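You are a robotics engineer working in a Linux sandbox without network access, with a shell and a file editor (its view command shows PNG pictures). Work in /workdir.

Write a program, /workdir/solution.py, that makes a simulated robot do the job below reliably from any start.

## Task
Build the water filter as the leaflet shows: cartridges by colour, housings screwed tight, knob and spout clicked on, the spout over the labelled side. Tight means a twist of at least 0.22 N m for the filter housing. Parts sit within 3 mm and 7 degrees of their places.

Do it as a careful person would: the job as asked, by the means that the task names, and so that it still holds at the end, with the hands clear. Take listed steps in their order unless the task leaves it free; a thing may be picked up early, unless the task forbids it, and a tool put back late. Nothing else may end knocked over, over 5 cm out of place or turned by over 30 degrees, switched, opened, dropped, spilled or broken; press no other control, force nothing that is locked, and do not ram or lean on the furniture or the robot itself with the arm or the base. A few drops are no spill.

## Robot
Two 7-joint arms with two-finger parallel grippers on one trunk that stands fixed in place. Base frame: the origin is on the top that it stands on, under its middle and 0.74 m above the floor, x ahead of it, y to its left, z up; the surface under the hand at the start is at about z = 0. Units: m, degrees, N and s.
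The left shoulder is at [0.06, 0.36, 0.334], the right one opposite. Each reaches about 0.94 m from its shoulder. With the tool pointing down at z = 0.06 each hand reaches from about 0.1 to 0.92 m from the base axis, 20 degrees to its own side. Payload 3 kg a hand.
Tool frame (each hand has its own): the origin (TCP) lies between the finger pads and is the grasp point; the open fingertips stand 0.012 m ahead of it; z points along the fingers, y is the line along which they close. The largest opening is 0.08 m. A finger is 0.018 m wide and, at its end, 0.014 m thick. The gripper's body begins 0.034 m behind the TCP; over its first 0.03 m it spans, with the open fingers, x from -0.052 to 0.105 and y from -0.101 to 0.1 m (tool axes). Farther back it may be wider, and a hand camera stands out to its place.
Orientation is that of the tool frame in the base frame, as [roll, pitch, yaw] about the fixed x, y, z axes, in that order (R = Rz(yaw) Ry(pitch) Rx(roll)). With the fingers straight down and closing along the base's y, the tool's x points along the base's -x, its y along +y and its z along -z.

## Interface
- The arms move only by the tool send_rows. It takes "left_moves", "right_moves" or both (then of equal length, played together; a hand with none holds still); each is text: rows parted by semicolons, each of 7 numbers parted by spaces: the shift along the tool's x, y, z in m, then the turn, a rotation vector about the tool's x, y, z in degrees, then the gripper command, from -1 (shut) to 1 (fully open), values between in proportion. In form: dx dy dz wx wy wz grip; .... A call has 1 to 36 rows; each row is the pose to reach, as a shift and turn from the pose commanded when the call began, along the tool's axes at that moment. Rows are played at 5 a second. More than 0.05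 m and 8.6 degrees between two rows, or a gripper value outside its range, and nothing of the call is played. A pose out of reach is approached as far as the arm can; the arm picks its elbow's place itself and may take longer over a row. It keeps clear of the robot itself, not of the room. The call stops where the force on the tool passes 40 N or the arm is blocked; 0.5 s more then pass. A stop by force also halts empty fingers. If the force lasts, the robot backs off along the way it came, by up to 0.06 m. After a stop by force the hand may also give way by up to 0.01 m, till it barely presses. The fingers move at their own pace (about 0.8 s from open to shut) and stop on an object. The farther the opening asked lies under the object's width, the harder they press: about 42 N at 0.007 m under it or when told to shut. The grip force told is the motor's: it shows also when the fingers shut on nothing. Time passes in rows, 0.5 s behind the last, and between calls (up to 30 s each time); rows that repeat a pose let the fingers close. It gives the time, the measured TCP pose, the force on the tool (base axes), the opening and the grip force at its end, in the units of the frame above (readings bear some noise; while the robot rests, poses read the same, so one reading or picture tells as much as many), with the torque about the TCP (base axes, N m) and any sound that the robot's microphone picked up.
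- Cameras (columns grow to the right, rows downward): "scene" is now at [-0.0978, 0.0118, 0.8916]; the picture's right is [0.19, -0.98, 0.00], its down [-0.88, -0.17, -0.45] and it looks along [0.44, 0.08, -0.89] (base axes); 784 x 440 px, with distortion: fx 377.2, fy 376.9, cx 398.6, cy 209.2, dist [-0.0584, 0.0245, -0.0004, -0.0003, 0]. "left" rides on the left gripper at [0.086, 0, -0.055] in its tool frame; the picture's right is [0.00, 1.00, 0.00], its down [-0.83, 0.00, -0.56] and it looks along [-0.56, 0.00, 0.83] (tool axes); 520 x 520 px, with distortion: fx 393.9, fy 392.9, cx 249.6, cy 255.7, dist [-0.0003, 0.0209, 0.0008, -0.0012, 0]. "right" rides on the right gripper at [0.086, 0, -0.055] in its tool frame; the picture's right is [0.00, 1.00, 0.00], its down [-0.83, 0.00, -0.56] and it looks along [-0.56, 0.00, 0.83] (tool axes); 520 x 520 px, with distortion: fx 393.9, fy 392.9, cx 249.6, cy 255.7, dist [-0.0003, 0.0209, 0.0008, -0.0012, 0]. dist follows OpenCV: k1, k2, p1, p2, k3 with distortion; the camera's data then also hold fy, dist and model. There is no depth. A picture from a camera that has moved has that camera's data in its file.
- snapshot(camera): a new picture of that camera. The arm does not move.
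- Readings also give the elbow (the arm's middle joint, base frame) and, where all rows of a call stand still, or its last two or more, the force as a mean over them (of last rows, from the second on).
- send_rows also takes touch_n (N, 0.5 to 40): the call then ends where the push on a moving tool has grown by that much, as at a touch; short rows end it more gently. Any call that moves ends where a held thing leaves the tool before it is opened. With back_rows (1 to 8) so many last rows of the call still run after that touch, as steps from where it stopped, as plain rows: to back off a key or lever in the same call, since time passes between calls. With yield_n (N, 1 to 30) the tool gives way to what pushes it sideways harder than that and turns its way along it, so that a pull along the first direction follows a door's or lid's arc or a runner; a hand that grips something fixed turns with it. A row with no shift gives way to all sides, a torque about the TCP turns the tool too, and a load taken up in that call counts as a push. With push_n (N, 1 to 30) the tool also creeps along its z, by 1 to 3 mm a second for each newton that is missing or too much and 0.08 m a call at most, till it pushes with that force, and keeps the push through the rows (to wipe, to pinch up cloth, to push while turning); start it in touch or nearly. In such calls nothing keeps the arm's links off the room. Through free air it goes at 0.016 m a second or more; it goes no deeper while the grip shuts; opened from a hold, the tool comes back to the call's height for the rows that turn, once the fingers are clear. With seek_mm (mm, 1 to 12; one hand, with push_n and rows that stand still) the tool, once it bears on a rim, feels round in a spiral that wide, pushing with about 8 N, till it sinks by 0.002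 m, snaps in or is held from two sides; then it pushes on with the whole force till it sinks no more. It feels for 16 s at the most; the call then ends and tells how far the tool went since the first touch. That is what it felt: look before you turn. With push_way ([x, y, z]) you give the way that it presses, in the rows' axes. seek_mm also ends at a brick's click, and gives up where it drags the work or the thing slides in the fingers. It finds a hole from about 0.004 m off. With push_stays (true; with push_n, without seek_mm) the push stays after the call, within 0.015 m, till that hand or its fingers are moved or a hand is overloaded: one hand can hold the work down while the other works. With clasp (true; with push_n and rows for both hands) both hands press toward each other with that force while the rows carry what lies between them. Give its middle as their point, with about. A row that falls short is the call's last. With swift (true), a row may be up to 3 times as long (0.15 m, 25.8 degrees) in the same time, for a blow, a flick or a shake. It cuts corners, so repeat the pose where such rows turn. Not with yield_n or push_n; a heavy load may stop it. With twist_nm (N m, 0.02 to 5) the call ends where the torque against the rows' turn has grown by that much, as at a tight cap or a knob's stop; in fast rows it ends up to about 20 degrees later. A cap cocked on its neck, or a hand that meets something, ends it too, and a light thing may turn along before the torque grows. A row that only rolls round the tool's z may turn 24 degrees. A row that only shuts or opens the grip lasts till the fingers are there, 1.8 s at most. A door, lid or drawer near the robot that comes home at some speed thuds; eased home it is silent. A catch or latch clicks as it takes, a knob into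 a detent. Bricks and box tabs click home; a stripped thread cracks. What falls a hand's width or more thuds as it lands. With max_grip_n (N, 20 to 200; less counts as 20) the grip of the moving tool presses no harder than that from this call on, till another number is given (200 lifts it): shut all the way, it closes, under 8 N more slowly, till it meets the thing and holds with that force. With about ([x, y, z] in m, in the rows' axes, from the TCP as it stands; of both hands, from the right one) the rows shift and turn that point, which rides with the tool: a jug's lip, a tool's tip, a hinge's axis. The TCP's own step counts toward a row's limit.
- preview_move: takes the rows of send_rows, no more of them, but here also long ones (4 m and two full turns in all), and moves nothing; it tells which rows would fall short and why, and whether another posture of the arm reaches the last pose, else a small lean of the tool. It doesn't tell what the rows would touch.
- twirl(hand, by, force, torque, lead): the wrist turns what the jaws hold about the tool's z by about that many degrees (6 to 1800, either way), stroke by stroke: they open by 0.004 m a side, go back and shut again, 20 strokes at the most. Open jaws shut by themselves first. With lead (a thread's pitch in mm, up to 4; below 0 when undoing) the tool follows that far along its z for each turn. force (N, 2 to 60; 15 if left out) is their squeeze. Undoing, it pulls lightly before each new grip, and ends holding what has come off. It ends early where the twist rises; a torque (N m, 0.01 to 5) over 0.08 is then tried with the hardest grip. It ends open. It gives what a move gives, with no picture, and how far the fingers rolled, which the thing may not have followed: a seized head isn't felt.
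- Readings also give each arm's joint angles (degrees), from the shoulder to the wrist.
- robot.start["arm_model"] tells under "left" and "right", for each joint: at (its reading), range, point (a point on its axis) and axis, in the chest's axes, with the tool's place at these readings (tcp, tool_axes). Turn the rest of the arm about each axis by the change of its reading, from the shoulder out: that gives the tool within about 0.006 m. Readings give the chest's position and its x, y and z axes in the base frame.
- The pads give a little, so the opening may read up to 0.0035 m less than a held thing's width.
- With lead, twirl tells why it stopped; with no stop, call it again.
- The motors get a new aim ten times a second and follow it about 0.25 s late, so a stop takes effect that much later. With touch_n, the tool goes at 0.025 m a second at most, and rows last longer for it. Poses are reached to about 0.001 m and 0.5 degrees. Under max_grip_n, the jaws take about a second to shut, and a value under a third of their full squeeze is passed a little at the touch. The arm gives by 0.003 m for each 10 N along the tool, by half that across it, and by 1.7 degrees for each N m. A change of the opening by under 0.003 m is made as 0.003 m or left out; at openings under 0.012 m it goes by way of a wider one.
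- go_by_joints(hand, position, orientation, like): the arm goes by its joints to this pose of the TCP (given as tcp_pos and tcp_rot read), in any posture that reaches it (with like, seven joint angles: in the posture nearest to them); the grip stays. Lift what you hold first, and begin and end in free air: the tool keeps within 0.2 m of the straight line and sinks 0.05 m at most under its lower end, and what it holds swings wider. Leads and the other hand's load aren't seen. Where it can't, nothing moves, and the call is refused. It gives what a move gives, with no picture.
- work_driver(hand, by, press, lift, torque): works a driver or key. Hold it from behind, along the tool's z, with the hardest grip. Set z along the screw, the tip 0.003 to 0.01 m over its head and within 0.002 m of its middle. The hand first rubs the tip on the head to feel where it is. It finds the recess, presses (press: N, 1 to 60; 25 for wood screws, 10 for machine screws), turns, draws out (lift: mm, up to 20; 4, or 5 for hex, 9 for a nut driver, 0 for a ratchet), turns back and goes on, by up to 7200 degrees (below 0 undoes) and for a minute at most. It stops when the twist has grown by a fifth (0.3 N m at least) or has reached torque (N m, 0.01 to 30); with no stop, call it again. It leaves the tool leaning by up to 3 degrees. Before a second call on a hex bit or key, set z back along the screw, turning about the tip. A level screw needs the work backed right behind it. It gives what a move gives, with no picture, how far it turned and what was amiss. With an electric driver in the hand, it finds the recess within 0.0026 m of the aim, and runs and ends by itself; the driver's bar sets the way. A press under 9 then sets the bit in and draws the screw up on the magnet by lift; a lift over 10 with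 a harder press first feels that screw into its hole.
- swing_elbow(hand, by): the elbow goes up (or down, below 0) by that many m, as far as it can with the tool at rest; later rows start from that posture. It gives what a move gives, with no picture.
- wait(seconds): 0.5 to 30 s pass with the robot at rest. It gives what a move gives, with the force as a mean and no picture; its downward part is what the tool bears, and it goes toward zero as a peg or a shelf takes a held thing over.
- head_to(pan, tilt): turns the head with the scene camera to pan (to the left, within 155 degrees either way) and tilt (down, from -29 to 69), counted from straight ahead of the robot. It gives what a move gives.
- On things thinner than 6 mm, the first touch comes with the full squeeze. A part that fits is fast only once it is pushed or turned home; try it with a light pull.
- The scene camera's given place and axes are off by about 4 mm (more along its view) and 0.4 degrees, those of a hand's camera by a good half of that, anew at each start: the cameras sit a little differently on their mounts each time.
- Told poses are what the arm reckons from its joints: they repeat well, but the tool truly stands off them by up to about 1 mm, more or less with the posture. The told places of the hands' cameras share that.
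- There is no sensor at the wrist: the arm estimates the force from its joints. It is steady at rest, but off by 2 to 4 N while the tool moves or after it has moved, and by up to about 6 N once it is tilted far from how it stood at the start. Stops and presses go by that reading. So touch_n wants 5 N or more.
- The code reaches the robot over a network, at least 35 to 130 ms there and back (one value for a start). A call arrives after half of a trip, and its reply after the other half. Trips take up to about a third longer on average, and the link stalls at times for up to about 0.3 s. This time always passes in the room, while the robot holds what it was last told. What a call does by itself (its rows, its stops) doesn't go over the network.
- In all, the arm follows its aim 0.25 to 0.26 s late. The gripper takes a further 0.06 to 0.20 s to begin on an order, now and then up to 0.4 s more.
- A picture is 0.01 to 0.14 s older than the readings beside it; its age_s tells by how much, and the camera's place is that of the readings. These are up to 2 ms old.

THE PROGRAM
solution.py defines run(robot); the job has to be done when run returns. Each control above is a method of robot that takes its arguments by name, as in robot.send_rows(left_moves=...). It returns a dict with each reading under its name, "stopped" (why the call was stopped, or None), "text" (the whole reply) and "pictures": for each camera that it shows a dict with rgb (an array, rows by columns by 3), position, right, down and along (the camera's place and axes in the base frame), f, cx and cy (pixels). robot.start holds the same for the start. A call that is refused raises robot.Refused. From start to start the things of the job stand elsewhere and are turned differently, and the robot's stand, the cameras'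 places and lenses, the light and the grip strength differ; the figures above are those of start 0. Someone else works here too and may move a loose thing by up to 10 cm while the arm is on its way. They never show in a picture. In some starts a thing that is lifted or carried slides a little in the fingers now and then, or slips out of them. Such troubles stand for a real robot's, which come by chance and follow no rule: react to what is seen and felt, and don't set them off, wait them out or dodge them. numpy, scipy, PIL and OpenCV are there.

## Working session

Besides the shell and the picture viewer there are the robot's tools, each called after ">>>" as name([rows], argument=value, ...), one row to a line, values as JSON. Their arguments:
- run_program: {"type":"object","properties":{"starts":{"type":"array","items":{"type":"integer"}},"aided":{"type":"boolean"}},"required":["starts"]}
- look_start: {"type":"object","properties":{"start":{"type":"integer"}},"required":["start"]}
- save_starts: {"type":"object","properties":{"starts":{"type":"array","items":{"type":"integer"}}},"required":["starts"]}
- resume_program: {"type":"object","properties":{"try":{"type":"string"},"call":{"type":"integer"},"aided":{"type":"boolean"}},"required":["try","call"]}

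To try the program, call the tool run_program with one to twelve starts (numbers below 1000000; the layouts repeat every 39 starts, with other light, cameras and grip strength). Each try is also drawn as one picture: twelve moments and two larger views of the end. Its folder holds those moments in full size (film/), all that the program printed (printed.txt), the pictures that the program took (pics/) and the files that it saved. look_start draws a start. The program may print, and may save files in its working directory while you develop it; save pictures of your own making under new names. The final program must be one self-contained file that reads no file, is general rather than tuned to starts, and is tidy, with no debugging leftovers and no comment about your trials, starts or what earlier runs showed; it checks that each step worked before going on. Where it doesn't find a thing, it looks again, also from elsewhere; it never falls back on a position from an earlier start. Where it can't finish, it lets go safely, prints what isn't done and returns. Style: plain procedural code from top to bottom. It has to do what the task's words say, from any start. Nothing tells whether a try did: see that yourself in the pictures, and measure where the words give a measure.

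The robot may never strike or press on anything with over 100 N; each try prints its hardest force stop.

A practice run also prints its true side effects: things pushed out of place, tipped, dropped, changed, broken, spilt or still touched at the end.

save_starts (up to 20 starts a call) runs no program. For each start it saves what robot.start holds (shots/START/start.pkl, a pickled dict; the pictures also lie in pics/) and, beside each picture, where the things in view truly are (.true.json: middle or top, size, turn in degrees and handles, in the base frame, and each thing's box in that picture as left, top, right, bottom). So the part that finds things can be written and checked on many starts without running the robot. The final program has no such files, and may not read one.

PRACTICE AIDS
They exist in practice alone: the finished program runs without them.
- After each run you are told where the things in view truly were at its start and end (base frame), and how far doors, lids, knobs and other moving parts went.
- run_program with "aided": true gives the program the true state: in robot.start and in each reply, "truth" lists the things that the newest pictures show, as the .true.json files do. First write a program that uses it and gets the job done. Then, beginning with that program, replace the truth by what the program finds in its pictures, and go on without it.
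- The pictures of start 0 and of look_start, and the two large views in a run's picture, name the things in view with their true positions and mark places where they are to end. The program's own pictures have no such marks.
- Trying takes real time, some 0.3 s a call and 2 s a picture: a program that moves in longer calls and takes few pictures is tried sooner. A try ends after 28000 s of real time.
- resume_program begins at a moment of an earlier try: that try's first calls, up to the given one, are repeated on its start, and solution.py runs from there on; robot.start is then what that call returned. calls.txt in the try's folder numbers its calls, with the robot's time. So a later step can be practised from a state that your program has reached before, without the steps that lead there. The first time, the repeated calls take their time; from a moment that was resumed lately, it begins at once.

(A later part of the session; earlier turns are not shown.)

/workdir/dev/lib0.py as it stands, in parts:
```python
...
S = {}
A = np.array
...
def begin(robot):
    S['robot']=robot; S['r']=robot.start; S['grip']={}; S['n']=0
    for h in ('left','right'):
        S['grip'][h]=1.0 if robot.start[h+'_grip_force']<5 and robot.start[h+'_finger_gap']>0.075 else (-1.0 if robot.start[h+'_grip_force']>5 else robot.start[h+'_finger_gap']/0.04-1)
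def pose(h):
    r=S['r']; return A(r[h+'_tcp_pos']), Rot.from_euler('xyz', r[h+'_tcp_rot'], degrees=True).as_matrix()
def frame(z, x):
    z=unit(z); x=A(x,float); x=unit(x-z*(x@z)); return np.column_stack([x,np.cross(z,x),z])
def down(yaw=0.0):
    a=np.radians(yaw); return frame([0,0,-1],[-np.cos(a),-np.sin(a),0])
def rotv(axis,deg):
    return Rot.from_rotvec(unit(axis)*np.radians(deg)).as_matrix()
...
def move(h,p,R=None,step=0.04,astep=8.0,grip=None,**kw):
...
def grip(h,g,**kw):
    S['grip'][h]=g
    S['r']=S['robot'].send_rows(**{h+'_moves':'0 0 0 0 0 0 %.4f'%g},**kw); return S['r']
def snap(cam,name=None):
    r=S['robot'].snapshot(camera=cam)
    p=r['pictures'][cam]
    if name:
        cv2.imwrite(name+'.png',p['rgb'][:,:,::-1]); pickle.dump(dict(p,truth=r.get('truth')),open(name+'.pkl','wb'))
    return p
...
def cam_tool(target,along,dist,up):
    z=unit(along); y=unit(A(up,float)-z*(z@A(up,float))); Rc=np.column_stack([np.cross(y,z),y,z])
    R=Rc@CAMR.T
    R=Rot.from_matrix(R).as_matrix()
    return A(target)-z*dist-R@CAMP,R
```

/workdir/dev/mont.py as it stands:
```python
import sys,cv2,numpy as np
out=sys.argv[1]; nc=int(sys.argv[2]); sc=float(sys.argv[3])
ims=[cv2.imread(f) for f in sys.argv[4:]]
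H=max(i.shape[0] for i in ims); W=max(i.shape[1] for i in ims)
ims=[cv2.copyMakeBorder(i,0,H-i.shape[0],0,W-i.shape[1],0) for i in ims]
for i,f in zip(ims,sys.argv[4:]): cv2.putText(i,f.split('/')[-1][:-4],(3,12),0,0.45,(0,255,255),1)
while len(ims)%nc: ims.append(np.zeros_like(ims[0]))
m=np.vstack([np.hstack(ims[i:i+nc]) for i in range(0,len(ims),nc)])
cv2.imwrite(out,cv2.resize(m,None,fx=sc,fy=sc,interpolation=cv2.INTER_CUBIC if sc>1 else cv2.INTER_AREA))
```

View /workdir/view/a.png

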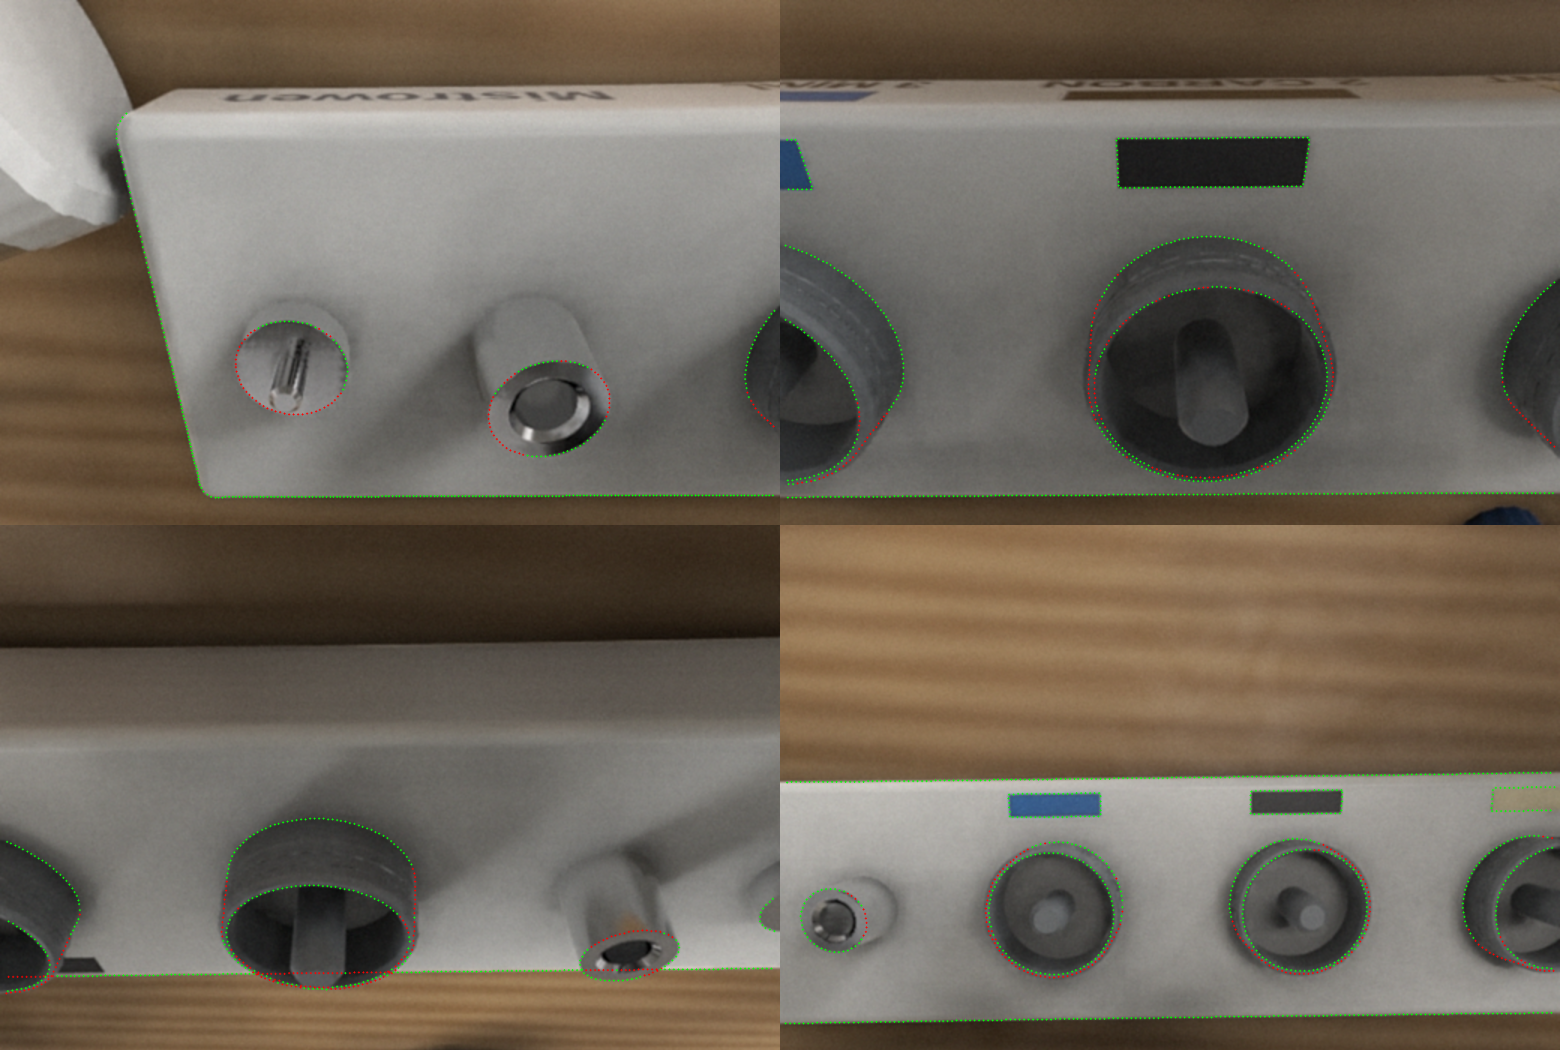

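```bash
cd /workdir; cat >> dev/lib0.py <<'EOF'
def exact(h,p,R,**kw):
    move(h,p,R,**kw); move(h,p,R)
def B(X,Y=0.0,Z=0.0,c=(0.235,0.0894),a=-89.64):
    return rotv([0,0,1],a)@A([X,Y,Z])+[c[0],c[1],0]
def truth(*names):
    r=S['robot'].snapshot(camera='scene')
    for t in r['truth']:
        if any(n in t['name'] for n in names): print('   T',t['name'],t['centre'],'yaw',t['yaw'],'tilt',t['tilt'],t['foot_top_z'],t['size'],{k:v for k,v in t.items() if k not in ('name','centre','yaw','tilt','foot_top_z','size')})
def show(tag,h):
    r=S['r']; print(tag,h[0],r['time'],r[h+'_tcp_pos'],r[h+'_tcp_rot'],'F',r[h+'_ft_force'],'M',r[h+'_moment'],'gap',r[h+'_finger_gap'],r[h+'_grip_force'],r['stopped'] or '')
    extra=[l for l in r['text'].split('\n') if not l.startswith(('time','left_','right_','chest','head pan','left joints','right joints'))]
    if extra: print('    ',extra)
def gap(w): return w/0.04-1
EOF
cat > dev/e3.py <<'EOF'
def run(robot):
    begin(robot)
    move('left',[0.35,0.55,0.35],down()); 
    h='right'
    move(h,[0.45,-0.1,0.33],down())
    R=down(90)
    for k,(c,X,w) in enumerate([((0.405,0.164),-0.135,0.054),((0.402,0.077),-0.05,0.052),((0.399,-0.01),0.035,0.055)]):
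        move(h,[*c,0.30],R,grip=gap(0.07)); exact(h,[*c,0.06],R); snap(h,'ring%d_a'%k)
        exact(h,[*c,0.0295],R); show('at ring',h)
        grip(h,gap(w)); show('grip',h); snap(h,'ring%d_b'%k)
        move(h,[*c,0.12],R); show('lift',h); truth('ring')
        exact(h,B(X,0,0.12),R); exact(h,B(X,0,0.07),R); snap(h,'ring%d_c'%k); truth('ring')
        move(h,B(X,0,0.049),R,step=0.004); show('down',h); snap(h,'ring%d_d'%k)
        grip(h,gap(0.068)); move(h,B(X,0,0.10),R); snap(h,'ring%d_e'%k); truth('ring','base')
        move(h,B(X,0,0.30),R)
EOF
cat dev/lib0.py dev/e3.py > solution.py
```

```text
(no output)
```

>>> run_program(starts=[0], aided=true)

```text
start 0: the program ran to its end; ended at 63 s after 71 calls; force stops 5, the hardest at 52 N; side effects: none; picture: runs/006_start0/film.png
truly, at the start (base frame, m): filter base middle [0.235, 0.089, 0.032], turned -90.0 degrees; sealing ring middle [0.405, 0.164, 0.023], turned -92.0 degrees; sediment cartridge middle [0.229, 0.328, 0.056], turned 25.0 degrees; sealing ring middle [0.402, 0.077, 0.023], turned -92.0 degrees; carbon cartridge middle [0.504, 0.51, 0.056], turned -62.0 degrees; sealing ring middle [0.399, -0.01, 0.023], turned -92.0 degrees; mineral cartridge middle [0.318, 0.302, 0.056], turned -173.0 degrees; filter housing middle [0.206, -0.163, 0.028], turned -161.0 degrees; filter housing middle [0.224, -0.274, 0.028], turned -3.0 degrees; filter housing middle [0.386, -0.236, 0.028], turned 41.0 degrees; valve knob middle [0.333, 0.248, 0.01], turned 173.0 degrees; filter spout middle [0.405, -0.108, 0.095], turned -2.0 degrees; filter leaflet middle [0.589, 0.115, 0.133], turned -89.0 degrees; ribbed parts board middle [0.401, 0.054, 0.016], turned -92.0 degrees
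truly, at the end (base frame, m): filter base middle [0.235, 0.089, 0.032], turned -90.0 degrees; sealing ring middle [0.404, 0.162, 0.023], turned -96.0 degrees; sediment cartridge middle [0.229, 0.328, 0.056], turned 25.0 degrees; sealing ring middle [0.405, 0.076, 0.023], turned -93.0 degrees; carbon cartridge middle [0.504, 0.51, 0.056], turned -62.0 degrees; sealing ring middle [0.399, -0.01, 0.023], turned -92.0 degrees; mineral cartridge middle [0.318, 0.302, 0.056], turned -173.0 degrees; filter housing middle [0.206, -0.163, 0.028], turned -161.0 degrees; filter housing middle [0.224, -0.274, 0.028], turned -3.0 degrees; valve knob middle [0.333, 0.248, 0.01], turned 173.0 degrees; filter spout middle [0.408, -0.108, 0.095], turned 2.0 degrees; ribbed parts board middle [0.401, 0.054, 0.016], turned -92.0 degrees; filter leaflet middle [0.589, 0.115, 0.133], turned -89.0 degrees; cutlery cup middle [0.29, 0.845, 0.045], turned -82.0 degrees; cup divider middle [0.39, 0.896, 0.074], turned -90.0 degrees
6, 0.3] M [0.18, -0.21, -0.06] gap 0.0709 0.1 
     ['stops so far: 1, the hardest at 40 N']
grip r 32.4 [0.4018, 0.0769, 0.0283] [-179.6, 0.0, -90.2] F [-0.5, -0.5, 0.4] M [0.17, -0.19, -0.05] gap 0.0523 1.3 
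     ['stops so far: 1, the hardest at 40 N']
lift r 33.7 [0.4018, 0.0761, 0.1208] [179.9, 0.2, -89.7] F [0.2, 0.6, 0.5] M [-0.11, 0.07, 0.07] gap 0.0518 0.1 
     ['stops so far: 1, the hardest at 40 N']
   T sealing ring [0.404, 0.162, 0.023] yaw -96.0 tilt 0 [0.02, 0.025] [0.057, 0.057, 0.005] {}
   T sealing ring [0.405, 0.076, 0.036] yaw -92.0 tilt 15 [0.026, 0.046] [0.057, 0.057, 0.005] {}
   T sealing ring [0.399, -0.01, 0.023] yaw -92.0 tilt 0 [0.02, 0.025] [0.057, 0.057, 0.005] {}
down r 39.9 [0.235, 0.1391, 0.0498] [180.0, 0.1, -90.3] F [0.0, 0.2, 1.5] M [-0.01, 0.0, 0.27] gap 0.0518 0.0 
     ['stops so far: 1, the hardest at 40 N']
   T filter base [0.235, 0.089, 0.032] yaw -90.0 tilt 0 [0.0, 0.064] [0.36, 0.09, 0.064] {}
at ring r 50.8 [0.4061, -0.0119, 0.1167] [-178.4, -5.2, -90.3] F [-0.4, 0.1, 0.2] M [-0.12, -0.01, 0.17] gap 0.0709 0.0 stopped in row 2 (right hand): the force on the tool passed its limit at 40 N (the readings are from after the stop); the commanded pose is now the measured one
     ['stops so far: 5, the hardest at 52 N', 'stopped in row 2 (right hand): the force on the tool passed its limit at 40 N (the readings are from after the stop); the commanded pose is now the measured one']
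grip r 51.8 [0.4063, -0.0114, 0.1172] [-178.4, -4.6, -90.3] F [0.1, -0.3, 1.3] M [-0.2, 0.17, 0.2] gap 0.0549 0.1 
     ['stops so far: 5, the hardest at 52 N']
lift r 52.7 [0.4001, -0.0095, 0.1224] [179.9, -1.0, -90.2] F [0.4, -1.0, 5.8] M [-0.49, 0.06, 0.16] gap 0.0549 0.0 
     ['stops so far: 5, the hardest at 52 N']
   T sealing ring [0.404, 0.163, 0.023] yaw -96.0 tilt 0 [0.02, 0.025] [0.057, 0.057, 0.005] {}
   T sealing ring [0.405, 0.076, 0.023] yaw -93.0 tilt 0 [0.02, 0.025] [0.057, 0.057, 0.005] {}
   T sealing ring [0.399, -0.01, 0.023] yaw -92.0 tilt 0 [0.02, 0.025] [0.057, 0.057, 0.005] {}
   T sealing ring [0.404, 0.162, 0.023] yaw -96.0 tilt 0 [0.02, 0.025] [0.057, 0.057, 0.005] {}
down r 59.0 [0.2354, 0.0542, 0.0495] [-180.0, 0.0, -89.9] F [0.1, -0.2, 5.1] M [-0.14, 0.06, 0.01] gap 0.055 0.8 
     ['stops so far: 5, the hardest at 52 N']
   T filter base [0.235, 0.089, 0.032] yaw -90.0 tilt 0 [0.0, 0.064] [0.36, 0.09, 0.064] {}
   T sealing ring [0.404, 0.162, 0.023] yaw -96.0 tilt 0 [0.02, 0.025] [0.057, 0.057, 0.005] {}
```

```bash
cd /workdir; R=runs/006_start0; head -c 2200 $R/printed.txt; python3 dev/mont.py view/a.png 3 0.9 $R/ring0_a.png $R/ring0_b.png $R/ring1_a.png $R/ring1_b.png $R/ring1_c.png $R/ring2_b.png
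```

```text
at ring r 11.2 [0.4047, 0.1632, 0.0289] [179.9, 0.0, -89.7] F [0.2, 0.2, 0.0] M [0.0, -0.13, 0.09] gap 0.0701 0.1 
grip r 12.3 [0.4052, 0.1635, 0.029] [179.9, 0.0, -89.7] F [-0.5, -0.3, 0.8] M [0.04, -0.14, 0.14] gap 0.0542 0.8 
lift r 13.5 [0.4044, 0.1639, 0.1197] [-180.0, 0.2, -90.1] F [0.3, 0.3, 0.9] M [-0.19, -0.03, -0.08] gap 0.0541 0.1 
   T sealing ring [0.404, 0.162, 0.023] yaw -96.0 tilt 0 [0.02, 0.025] [0.057, 0.057, 0.005] {}
   T sealing ring [0.402, 0.077, 0.023] yaw -92.0 tilt 0 [0.02, 0.025] [0.057, 0.057, 0.005] {}
   T sealing ring [0.399, -0.01, 0.023] yaw -92.0 tilt 0 [0.02, 0.025] [0.057, 0.057, 0.005] {}
   T sealing ring [0.399, -0.01, 0.023] yaw -92.0 tilt 0 [0.02, 0.025] [0.057, 0.057, 0.005] {}
down r 19.9 [0.2342, 0.2242, 0.0497] [179.9, 0.0, -90.1] F [0.5, -0.3, 3.6] M [0.04, -0.14, 0.12] gap 0.0539 0.0 
   T filter base [0.235, 0.089, 0.032] yaw -90.0 tilt 0 [0.0, 0.064] [0.36, 0.09, 0.064] {}
   T sealing ring [0.399, -0.01, 0.023] yaw -92.0 tilt 0 [0.02, 0.025] [0.057, 0.057, 0.005] {}
at ring r 31.4 [0.4019, 0.0769, 0.0282] [-179.6, 0.0, -90.2] F [-0.5, -0.6, 0.3] M [0.18, -0.21, -0.06] gap 0.0709 0.1 
     ['stops so far: 1, the hardest at 40 N']
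grip r 32.4 [0.4018, 0.0769, 0.0283] [-179.6, 0.0, -90.2] F [-0.5, -0.5, 0.4] M [0.17, -0.19, -0.05] gap 0.0523 1.3 
     ['stops so far: 1, the hardest at 40 N']
lift r 33.7 [0.4018, 0.0761, 0.1208] [179.9, 0.2, -89.7] F [0.2, 0.6, 0.5] M [-0.11, 0.07, 0.07] gap 0.0518 0.1 
     ['stops so far: 1, the hardest at 40 N']
   T sealing ring [0.404, 0.162, 0.023] yaw -96.0 tilt 0 [0.02, 0.025] [0.057, 0.057, 0.005] {}
   T sealing ring [0.405, 0.076, 0.036] yaw -92.0 tilt 15 [0.026, 0.046] [0.057, 0.057, 0.005] {}
   T sealing ring [0.399, -0.01, 0.023] yaw -92.0 tilt 0 [0.02, 0.025] [0.057, 0.057, 0.005] {}
down r 39.9 [0.235, 0.1391, 0.0498] [180.0, 0.1, -90.3] F [0.0, 0.2, 1.5] M [-0.01, 0.0, 0.27] gap 0.0518 0.0 
     ['stops so far: 1, the hardest at 40 N']
   T filter base [0.235, 0.089, 0.032] yaw -90.0 tilt 0 [0.0, 0.064] [0.36, 0.09, 0.064] {}
at ring r 50.8 [0.4061, -0.0119, 0.1167] [-178.4, -5.2, -90.3] F [-0.4, 0.1, 0.2] M [-0.12, -0.01, 0.17] gap 0.0709 0.0 stopped in row 2 (righ
```

View /workdir/view/a.png

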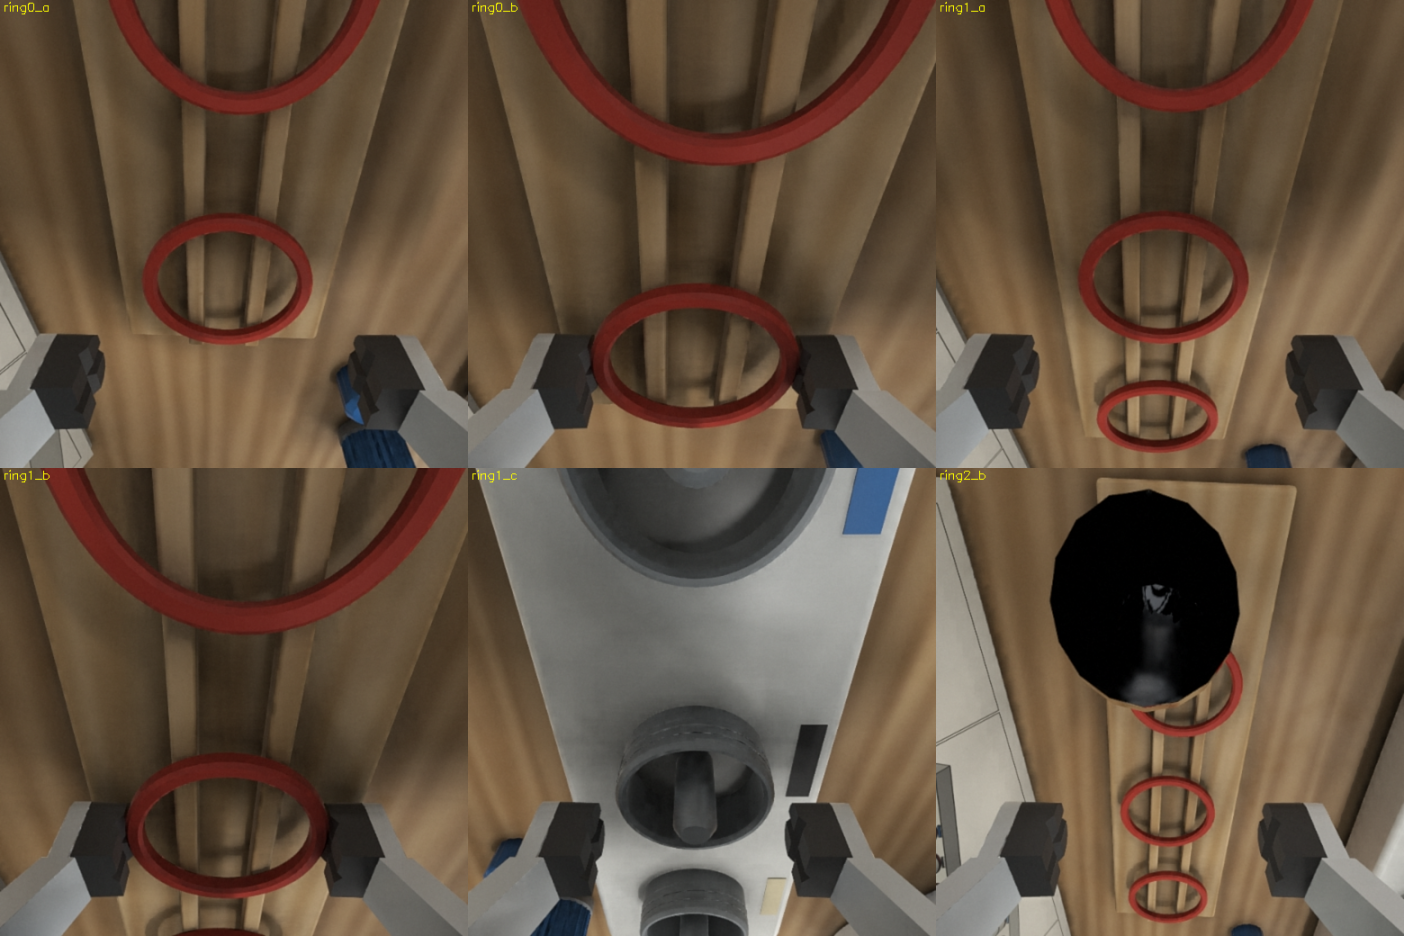

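```bash
cd /workdir; python3 - <<'EOF'
import cv2,numpy as np
def c(f,x,y,w=260,h=170,g=0.55):
    im=cv2.imread(f)[y:y+h,x:x+w]; im=(255*(im/255.)**g).astype(np.uint8)
    return cv2.resize(im,None,fx=3,fy=3,interpolation=cv2.INTER_CUBIC)
R='runs/006_start0/'
cv2.imwrite('view/a.png',np.vstack([np.hstack([c(R+'ring1_c.png',0,330),c(R+'ring1_c.png',260,330)]),np.hstack([c(R+'ring1_b.png',0,330),c(R+'ring1_b.png',260,330)])]))
EOF
```

```text
(no output)
```

View /workdir/view/a.png

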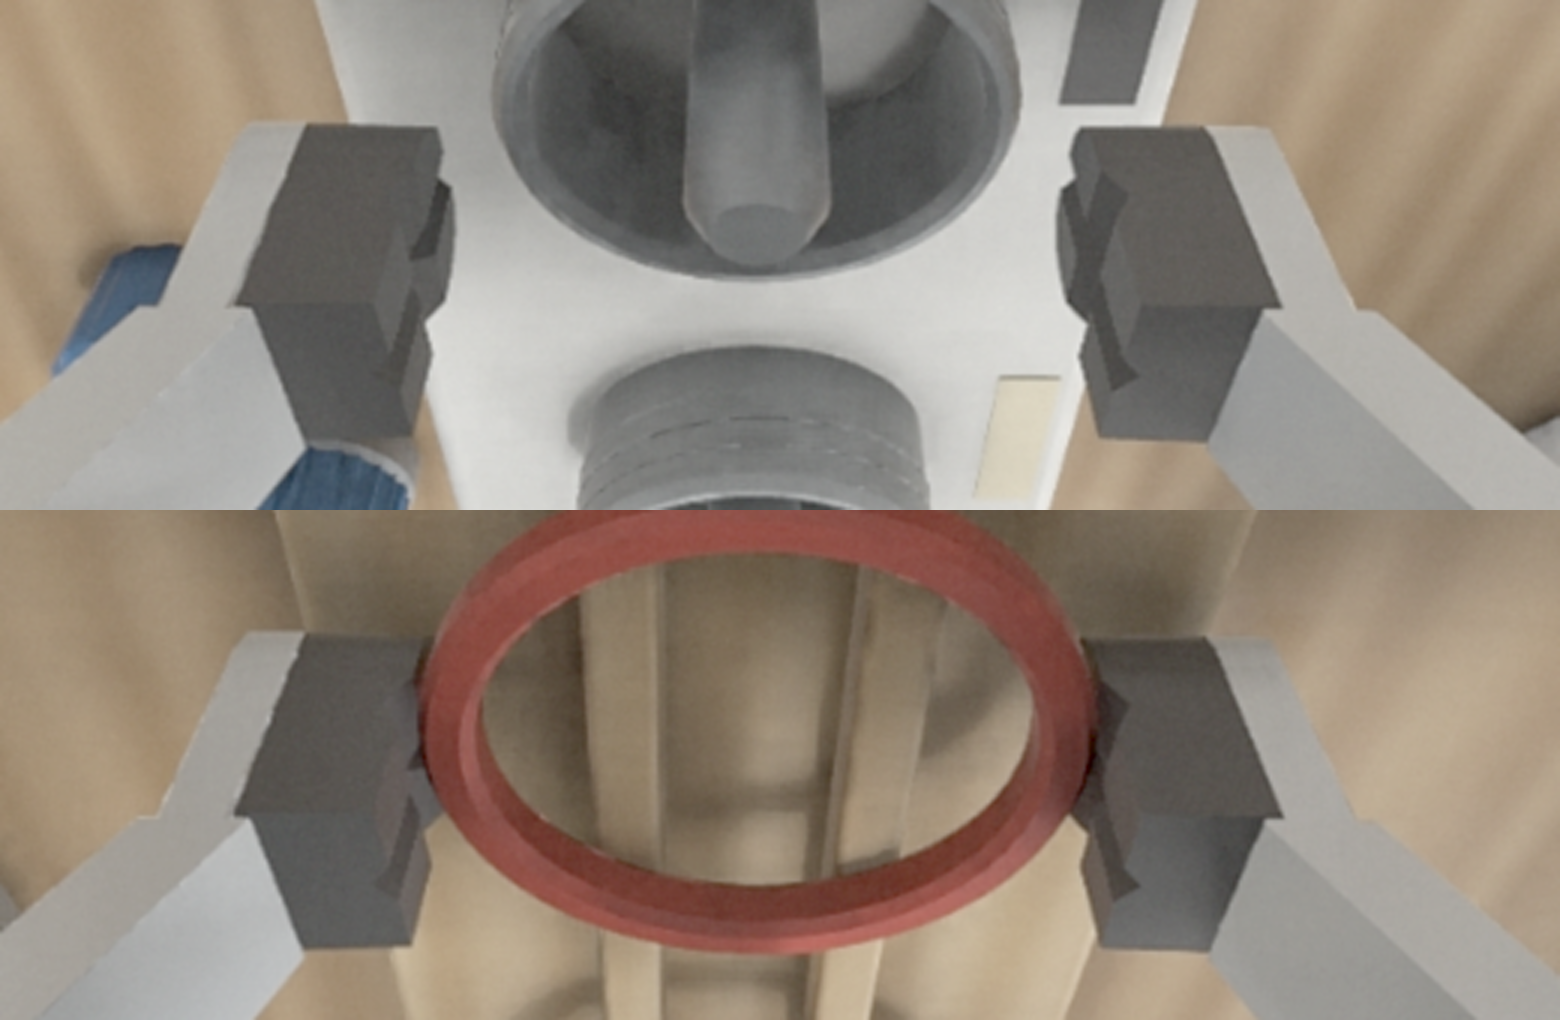

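```bash
cd /workdir; cat >> dev/lib0.py <<'EOF'
def tsnap(h,name,*names,near=None):
    r=S['robot'].snapshot(camera=h); p=r['pictures'][h]
    cv2.imwrite(name+'.png',p['rgb'][:,:,::-1]); pickle.dump(dict(p,truth=r.get('truth'),tool=pose(h),gap=S['r'][h+'_finger_gap']),open(name+'.pkl','wb'))
    out=[t for t in r['truth'] if any(n in t['name'] for n in names)]
    out.sort(key=lambda t:np.linalg.norm(A(t['centre'][:2])-pose(h)[0][:2]))
    for t in out[:1]: print('   T',name,t['name'],t['centre'],'yaw',t['yaw'],'tilt',t['tilt'],t['foot_top_z'],t['size'])
    return out[0] if out else None
EOF
cat > dev/e3.py <<'EOF'
def run(robot):
    begin(robot)
    move('left',[0.35,0.55,0.35],down()); 
    h='right'
    move(h,[0.45,-0.1,0.33],down())
    R=down(-92)
    c=(0.402,0.077)
    move(h,[*c,0.30],R,grip=gap(0.07)); exact(h,[*c,0.06],R); 
    for w,z in ((0.053,0.026),(0.051,0.026),(0.051,0.030),(0.049,0.030),(0.046,0.030)):
        exact(h,[*c,z],R)
        grip(h,gap(w)); show('grip',h)
        move(h,[*c,z+0.02],R,step=0.01); S['r']=robot.wait(seconds=2); show('lift',h); tsnap(h,'o_%d_%d'%(w*1000,z*1000),'ring')
        move(h,[*c,z+0.0005],R,step=0.01); grip(h,gap(0.07))
    move(h,[*c,0.07],R,grip=gap(0.02))
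    c=A((0.405,0.164,0))
    off=R[:,1]*0.026
    exact(h,c+off+[0,0,0.07],R); exact(h,c+off+[0,0,0.031],R); tsnap(h,'w0','ring')
    grip(h,-1,max_grip_n=20); show('wall',h); tsnap(h,'w1','ring')
    move(h,c+off+[0,0,0.12],R); show('wall',h); t=tsnap(h,'w2','ring')
    d=pose(h)[0]-A(t['centre']); print(d)
    X=-0.135
    exact(h,B(X,0,0.12)+off,R); exact(h,B(X,0,0.08)+off,R); tsnap(h,'w3','ring')
    move(h,B(X,0,0.0655)+off,R,step=0.003); show('low',h); tsnap(h,'w4','ring')
    grip(h,gap(0.012)); show('open',h); tsnap(h,'w5','ring')
    move(h,B(X,0,0.10)+off,R); tsnap(h,'w6','ring')
EOF
cat dev/lib0.py dev/e3.py > solution.py
```

```text
(no output)
```

>>> run_program(starts=[0], aided=true)

```text
start 0: the program ran to its end; ended at 75 s after 71 calls; force stops 5, the hardest at 40 N; side effects: none; picture: runs/007_start0/film.png
truly, at the start (base frame, m): filter base middle [0.235, 0.089, 0.032], turned -90.0 degrees; sealing ring middle [0.405, 0.164, 0.023], turned -92.0 degrees; sediment cartridge middle [0.229, 0.328, 0.056], turned 25.0 degrees; sealing ring middle [0.402, 0.077, 0.023], turned -92.0 degrees; carbon cartridge middle [0.504, 0.51, 0.056], turned -62.0 degrees; sealing ring middle [0.399, -0.01, 0.023], turned -92.0 degrees; mineral cartridge middle [0.318, 0.302, 0.056], turned -173.0 degrees; filter housing middle [0.206, -0.163, 0.028], turned -161.0 degrees; filter housing middle [0.224, -0.274, 0.028], turned -3.0 degrees; filter housing middle [0.386, -0.236, 0.028], turned 41.0 degrees; valve knob middle [0.333, 0.248, 0.01], turned 173.0 degrees; filter spout middle [0.405, -0.108, 0.095], turned -2.0 degrees; filter leaflet middle [0.589, 0.115, 0.133], turned -89.0 degrees; ribbed parts board middle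 [0.401, 0.054, 0.016], turned -92.0 degrees
truly, at the end (base frame, m): filter base middle [0.235, 0.089, 0.032], turned -90.0 degrees; sealing ring middle [0.351, 0.184, 0.009], turned -94.0 degrees; sediment cartridge middle [0.229, 0.328, 0.056], turned 25.0 degrees; sealing ring middle [0.408, 0.076, 0.023], turned -95.0 degrees; carbon cartridge middle [0.504, 0.51, 0.056], turned -62.0 degrees; sealing ring middle [0.402, -0.008, 0.023], turned -94.0 degrees; mineral cartridge middle [0.318, 0.302, 0.056], turned -173.0 degrees; filter housing middle [0.206, -0.163, 0.028], turned -161.0 degrees; filter housing middle [0.386, -0.236, 0.028], turned 41.0 degrees; valve knob middle [0.333, 0.248, 0.01], turned 173.0 degrees; filter spout middle [0.406, -0.106, 0.095], turned -3.0 degrees; ribbed parts board middle [0.406, 0.056, 0.016], turned -94.0 degrees; filter leaflet middle [0.59, 0.115, 0.133], turned -89.0 degrees; cutlery cup middle [0.29, 0.845, 0.045], turned -82.0 degrees; cup divider middle [0.39, 0.896, 0.074], turned -90.0 degrees
ap 0.051 0.1 
     ['stops so far: 2, the hardest at 40 N']
   T o_51_30 sealing ring [0.402, 0.076, 0.023] yaw -93.0 tilt 0 [0.02, 0.025] [0.057, 0.057, 0.005]
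grip r 41.1 [0.4022, 0.0776, 0.0304] [-180.0, 0.2, 88.0] F [0.3, -1.3, 0.9] M [0.16, 0.07, 0.07] gap 0.0494 2.1 
     ['stops so far: 3, the hardest at 40 N']
lift r 44.7 [0.4024, 0.0768, 0.0498] [-180.0, 0.2, 88.0] F [-0.6, -0.6, 0.4] M [0.05, -0.09, 0.15] gap 0.049 0.1 
     ['stops so far: 3, the hardest at 40 N']
   T o_49_30 sealing ring [0.402, 0.075, 0.023] yaw -94.0 tilt 0 [0.02, 0.025] [0.057, 0.057, 0.005]
grip r 49.7 [0.4018, 0.0771, 0.0308] [180.0, 0.3, 88.0] F [0.1, -0.1, 1.4] M [0.25, -0.08, 0.01] gap 0.0462 1.0 
     ['stops so far: 4, the hardest at 40 N']
lift r 53.3 [0.4021, 0.0768, 0.0493] [-179.9, -0.2, 88.0] F [0.6, -0.1, 0.0] M [-0.08, 0.09, 0.11] gap 0.0461 0.0 
     ['stops so far: 4, the hardest at 40 N']
   T o_46_30 sealing ring [0.402, 0.074, 0.023] yaw -94.0 tilt 0 [0.02, 0.025] [0.057, 0.057, 0.005]
   T w0 sealing ring [0.406, 0.165, 0.022] yaw -92.0 tilt 0 [0.02, 0.025] [0.057, 0.057, 0.005]
wall r 62.1 [0.4305, 0.164, 0.0327] [-179.7, -0.2, 88.1] F [-0.4, 1.3, 6.6] M [0.04, 0.27, 0.09] gap 0.0051 17.3 
     ['stops so far: 5, the hardest at 40 N']
   T w1 sealing ring [0.405, 0.164, 0.023] yaw -90.0 tilt 1 [0.02, 0.026] [0.057, 0.057, 0.005]
wall r 63.4 [0.431, 0.1621, 0.1167] [179.9, 0.3, 88.0] F [0.4, -0.4, -0.4] M [-0.03, 0.07, 0.16] gap 0.0051 17.8 
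     ['stops so far: 5, the hardest at 40 N']
   T w2 sealing ring [0.406, 0.163, 0.107] yaw -90.0 tilt 1 [0.104, 0.11] [0.057, 0.057, 0.005]
[ 0.025  -0.0009  0.0097]
   T w3 sealing ring [0.348, 0.184, 0.108] yaw -90.0 tilt 1 [0.105, 0.111] [0.057, 0.057, 0.005]
low r 73.0 [0.3732, 0.1834, 0.1176] [179.9, 0.2, 88.1] F [0.4, -0.7, 0.5] M [0.06, 0.12, 0.08] gap 0.0051 17.2 
     ["right hand out of reach, approached as far as the arm can: row 2 (row 2: the arm would meet the robot's body; short by 0.006 m and 0.0 degrees)", 'stops so far: 5, the hardest at 40 N']
   T w4 sealing ring [0.348, 0.184, 0.108] yaw -90.0 tilt 1 [0.105, 0.111] [0.057, 0.057, 0.005]
open r 74.1 [0.3732, 0.1834, 0.1176] [179.9, 0.2, 88.0] F [0.4, -0.7, 0.5] M [0.07, 0.13, 0.09] gap 0.0122 0.1 
     ['heard: thud', 'stops so far: 5, the hardest at 40 N']
   T w5 sealing ring [0.351, 0.184, 0.009] yaw -94.0 tilt 14 [0.0, 0.018] [0.057, 0.057, 0.005]
   T w6 sealing ring [0.351, 0.184, 0.009] yaw -94.0 tilt 14 [0.0, 0.018] [0.057, 0.057, 0.005]
```

```bash
cd /workdir; R=$(ls -d runs/*|tail -1); head -c 2000 $R/printed.txt; python3 dev/mont.py view/a.png 4 0.75 $R/o_*.png $R/w?.png
```

```text
grip r 14.4 [0.402, 0.0767, 0.0256] [-180.0, -0.1, 88.2] F [0.6, 0.0, -0.1] M [0.01, 0.26, 0.21] gap 0.0531 0.2 
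lift r 18.1 [0.4016, 0.0768, 0.0459] [179.9, 0.3, 87.7] F [0.2, 0.0, -0.6] M [0.1, -0.01, 0.24] gap 0.053 0.2 
   T o_53_26 sealing ring [0.402, 0.077, 0.023] yaw -93.0 tilt 0 [0.02, 0.025] [0.057, 0.057, 0.005]
grip r 23.3 [0.4014, 0.0772, 0.0265] [-179.9, -0.3, 87.9] F [-1.1, 0.5, 0.9] M [0.13, -0.2, 0.06] gap 0.051 0.0 
     ['stops so far: 1, the hardest at 40 N']
lift r 26.9 [0.4018, 0.0761, 0.0463] [180.0, 0.1, 88.5] F [0.0, 0.6, 1.4] M [0.16, 0.01, 0.21] gap 0.051 0.0 
     ['stops so far: 1, the hardest at 40 N']
   T o_51_26 sealing ring [0.402, 0.076, 0.023] yaw -93.0 tilt 0 [0.02, 0.025] [0.057, 0.057, 0.005]
grip r 31.9 [0.4016, 0.0772, 0.0301] [180.0, 0.1, 88.0] F [0.2, 0.1, 0.4] M [0.0, -0.07, 0.06] gap 0.0515 2.4 
     ['stops so far: 2, the hardest at 40 N']
lift r 35.5 [0.402, 0.0773, 0.0496] [180.0, 0.1, 87.9] F [0.8, 0.2, 0.3] M [0.12, 0.05, 0.06] gap 0.051 0.1 
     ['stops so far: 2, the hardest at 40 N']
   T o_51_30 sealing ring [0.402, 0.076, 0.023] yaw -93.0 tilt 0 [0.02, 0.025] [0.057, 0.057, 0.005]
grip r 41.1 [0.4022, 0.0776, 0.0304] [-180.0, 0.2, 88.0] F [0.3, -1.3, 0.9] M [0.16, 0.07, 0.07] gap 0.0494 2.1 
     ['stops so far: 3, the hardest at 40 N']
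lift r 44.7 [0.4024, 0.0768, 0.0498] [-180.0, 0.2, 88.0] F [-0.6, -0.6, 0.4] M [0.05, -0.09, 0.15] gap 0.049 0.1 
     ['stops so far: 3, the hardest at 40 N']
   T o_49_30 sealing ring [0.402, 0.075, 0.023] yaw -94.0 tilt 0 [0.02, 0.025] [0.057, 0.057, 0.005]
grip r 49.7 [0.4018, 0.0771, 0.0308] [180.0, 0.3, 88.0] F [0.1, -0.1, 1.4] M [0.25, -0.08, 0.01] gap 0.0462 1.0 
     ['stops so far: 4, the hardest at 40 N']
lift r 53.3 [0.4021, 0.0768, 0.0493] [-179.9, -0.2, 88.0] F [0.6, -0.1, 0.0] M [-0.08, 0.09, 0.11] gap 0.0461 0.0 
     ['stops so far: 4, the hardest at 40 N']
   T o_46_30 sealing ring [0.402, 0.074, 0.023] yaw -94.0 tilt 0 [0.02, 0.025] [0.057, 0.057, 0.005]
   T 
```

View /workdir/view/a.png

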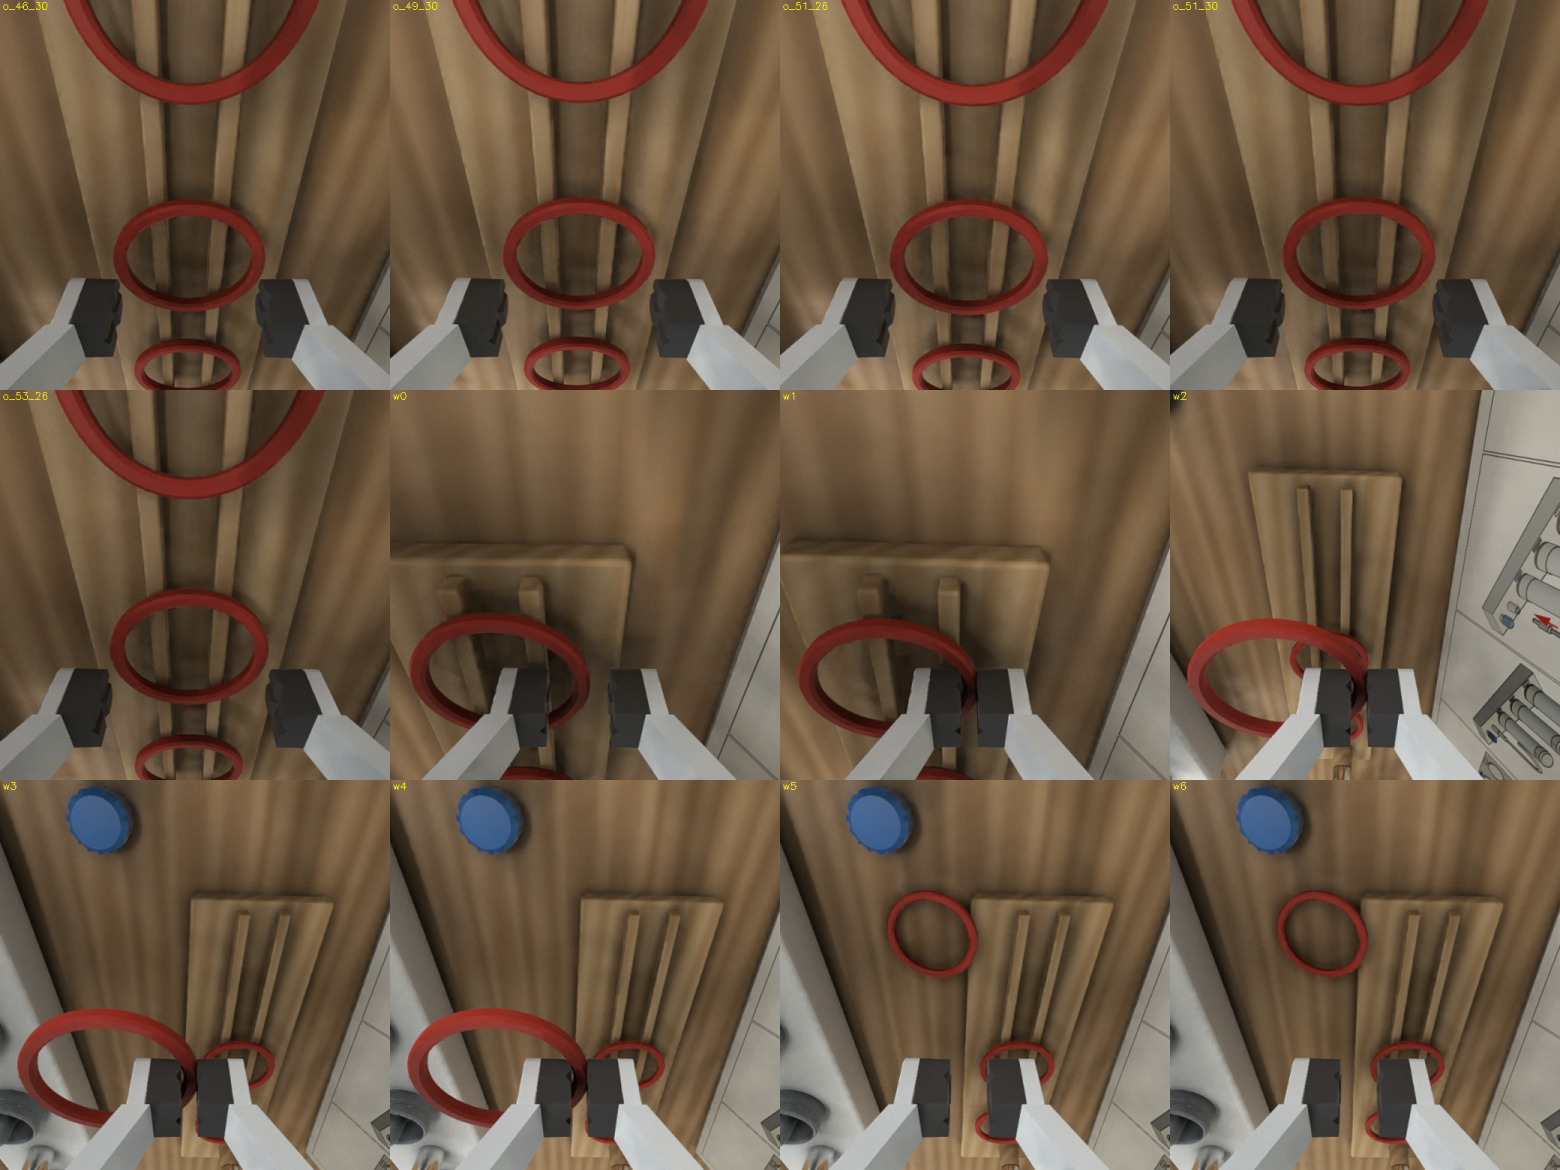

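```bash
cd /workdir; R=runs/007_start0; tail -12 $R/calls.txt | cut -c1-200; ls $R/film; python3 dev/mont.py view/a.png 2 0.9 $R/film/03* $R/film/11*
```

```text
60 66.9 s snapshot
61 67.9 s send_rows
62 68.9 s send_rows
63 70.0 s send_rows
64 71.0 s send_rows
65 72.0 s send_rows
66 73.0 s send_rows
67 73.1 s snapshot
68 74.1 s send_rows
69 74.2 s snapshot
70 75.0 s send_rows
71 75.1 s snapshot
00_0s.png
01_9s.png
02_14s.png
03_27s.png
04_32s.png
05_38s.png
06_45s.png
07_50s.png
08_56s.png
09_68s.png
10_73s.png
11_75s.png
```

View /workdir/view/a.png

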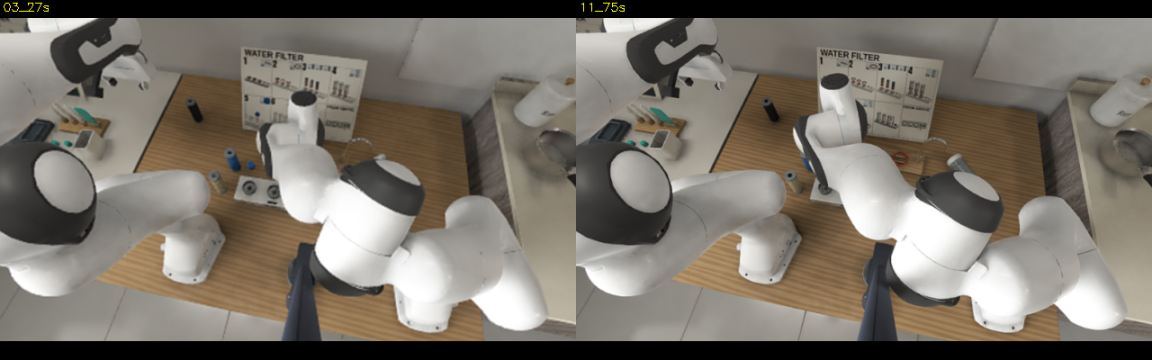

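```bash
cd /workdir; cat >> dev/lib0.py <<'EOF'
SIDE={'left':-1.0,'right':1.0}
SH={'left':A([0.06,0.36,0.334]),'right':A([0.06,-0.36,0.334])}
LIM=np.radians([[-164,164],[-99,99],[-164,164],[6,174],[-164,164],[-33,179],[-209,119]])
UP,FO,HA=A([0.0825,0,0.316]),A([-0.0825,0,0.384]),A([-0.088,0,0.207])
def rz(a):
    c,s,o=np.cos(a),np.sin(a),np.zeros(np.shape(a)); return np.stack([c,-s,o,s,c,o,o,o,o+1],-1).reshape(np.shape(a)+(3,3))
def ry(a):
    c,s,o=np.cos(a),np.sin(a),np.zeros(np.shape(a)); return np.stack([c,o,s,o,o+1,o,-s,o,c],-1).reshape(np.shape(a)+(3,3))
def fk(h,q):
    s=SIDE[h]; q=np.moveaxis(np.asarray(q),-1,0)
    R3=rz(s*q[0])@ry(q[1])@rz(s*q[2]); R4=R3@ry(q[3]); R6=R4@rz(s*q[4])@ry(q[5])
    E=SH[h]+R3@UP; W=E+R4@FO
    return W+R6@HA,R6@rz(s*q[6]),E,W
def ik(h,p,R,step=2.0):
    s=SIDE[h]; q7=np.arange(LIM[6,0],LIM[6,1],np.radians(step)); R6=R@rz(-s*q7); v=p-R6@HA-SH[h]
    a,b=np.linalg.norm(UP),np.linalg.norm(FO); c=((v*v).sum(1)-a*a-b*b)/(2*a*b)
    q4=np.arccos(np.clip(c,-1,1))+np.arctan2(UP[0],UP[2])-np.arctan2(FO[0],FO[2])
    u=ry(-q4)@UP+FO; w=np.einsum('nji,nj->ni',R6,v); s5=-w[:,1]/u[:,0]; ok=(abs(c)<1)&(abs(s5)<1); out=[]
    for a5 in (np.arcsin(np.clip(s5,-1,1)),np.pi-np.arcsin(np.clip(s5,-1,1))):
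        q6=np.arctan2(u[:,0]*np.cos(a5),u[:,2])-np.arctan2(w[:,0],w[:,2])
        R3=R6@ry(-q6)@rz(-a5)@ry(-q4)
        for g in (1,-1):
            q=np.c_[s*np.arctan2(g*R3[:,1,2],g*R3[:,0,2]),g*np.arccos(np.clip(R3[:,2,2],-1,1)),s*np.arctan2(g*R3[:,2,1],-g*R3[:,2,0]),q4,s*a5,q6,q7]
            q=(q-LIM[:,0])%(2*np.pi)+LIM[:,0]; out.append(q[ok&(q<=LIM[:,1]).all(1)])
    return np.vstack(out)
def joints(h): return np.radians(S['r'][h+'_joint angles'])
def goj(h,p,R,q=None):
    if q is None:
        Q=ik(h,A(p),R); E=fk(h,Q)[2]; m=np.minimum(Q-LIM[:,0],LIM[:,1]-Q)
        q=Q[np.argmax(E[:,2]-0.01*(1/(m+0.02)).sum(1)-0.02*abs(Q[:,2]))]
    try: S['r']=S['robot'].go_by_joints(hand=h,position=[float(v) for v in p],orientation=[float(v) for v in Rot.from_matrix(R).as_euler('xyz',degrees=True)],like=[float(v) for v in np.degrees(q)])
    except S['robot'].Refused as e: print('refused',e)
    print('goj',h,S['r']['time'],np.round(np.degrees(q),1),'->',S['r'][h+'_joint angles'],S['r'][h+'_elbow'])
EOF
cat > dev/e4.py <<'EOF'
def run(robot):
    begin(robot)
    for h in SIDE: print(fk(h,joints(h))[0]-pose(h)[0])
    goj('left',[0.25,0.6,0.45],down(50))
    h='right'
    log=[]
    for p,yaw in [([0.40,0.16,0.35],-92),([0.235,0.22,0.35],0),([0.235,0.22,0.35],90),([0.3,-0.2,0.35],180),([0.35,-0.3,0.35],0)]:
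        goj(h,p,down(yaw)); print(S['r']['text'].split('\n')[-3:])
        for dz in (0,-0.05,-0.10,-0.10,-0.10,0):
            move(h,A(p)+[0,0,dz],down(yaw)); print('   ',dz,S['r'][h+'_joint angles'],S['r'][h+'_elbow'],[l for l in S['r']['text'].split('\n') if 'reach' in l])
    goj('right',[0.38,-0.12,0.35],down(0))
    p,R=cam_tool([0.38,-0.12,0.42],[0,-1,-0.0],0.42,[0,0,1]); goj('left',p,R); snap('left','g0')
    move('right',[0.38,-0.12,0.35],down(90)); snap('left','g1')
    move('right',[0.38,-0.12,0.35],down(0));move('right',[0.38,-0.12,0.35],down(-90)); snap('left','g2')
    move('right',[0.38,-0.12,0.35],down(0));move('right',[0.38,-0.10,0.42],frame([0,1,0],[-1,0,0])); snap('left','g3')
    p,R=cam_tool([0.0,0.0,0.42],[-0.5,-1,-0.0],0.55,[0,0,1]); goj('left',p,R); snap('left','g4')
    p,R=cam_tool([0.0,0.0,0.2],[-0.7,-1,-0.4],0.55,[0,0,1]); goj('left',p,R); snap('left','g5')
EOF
cat dev/lib0.py dev/e4.py > solution.py
```

```text
(no output)
```

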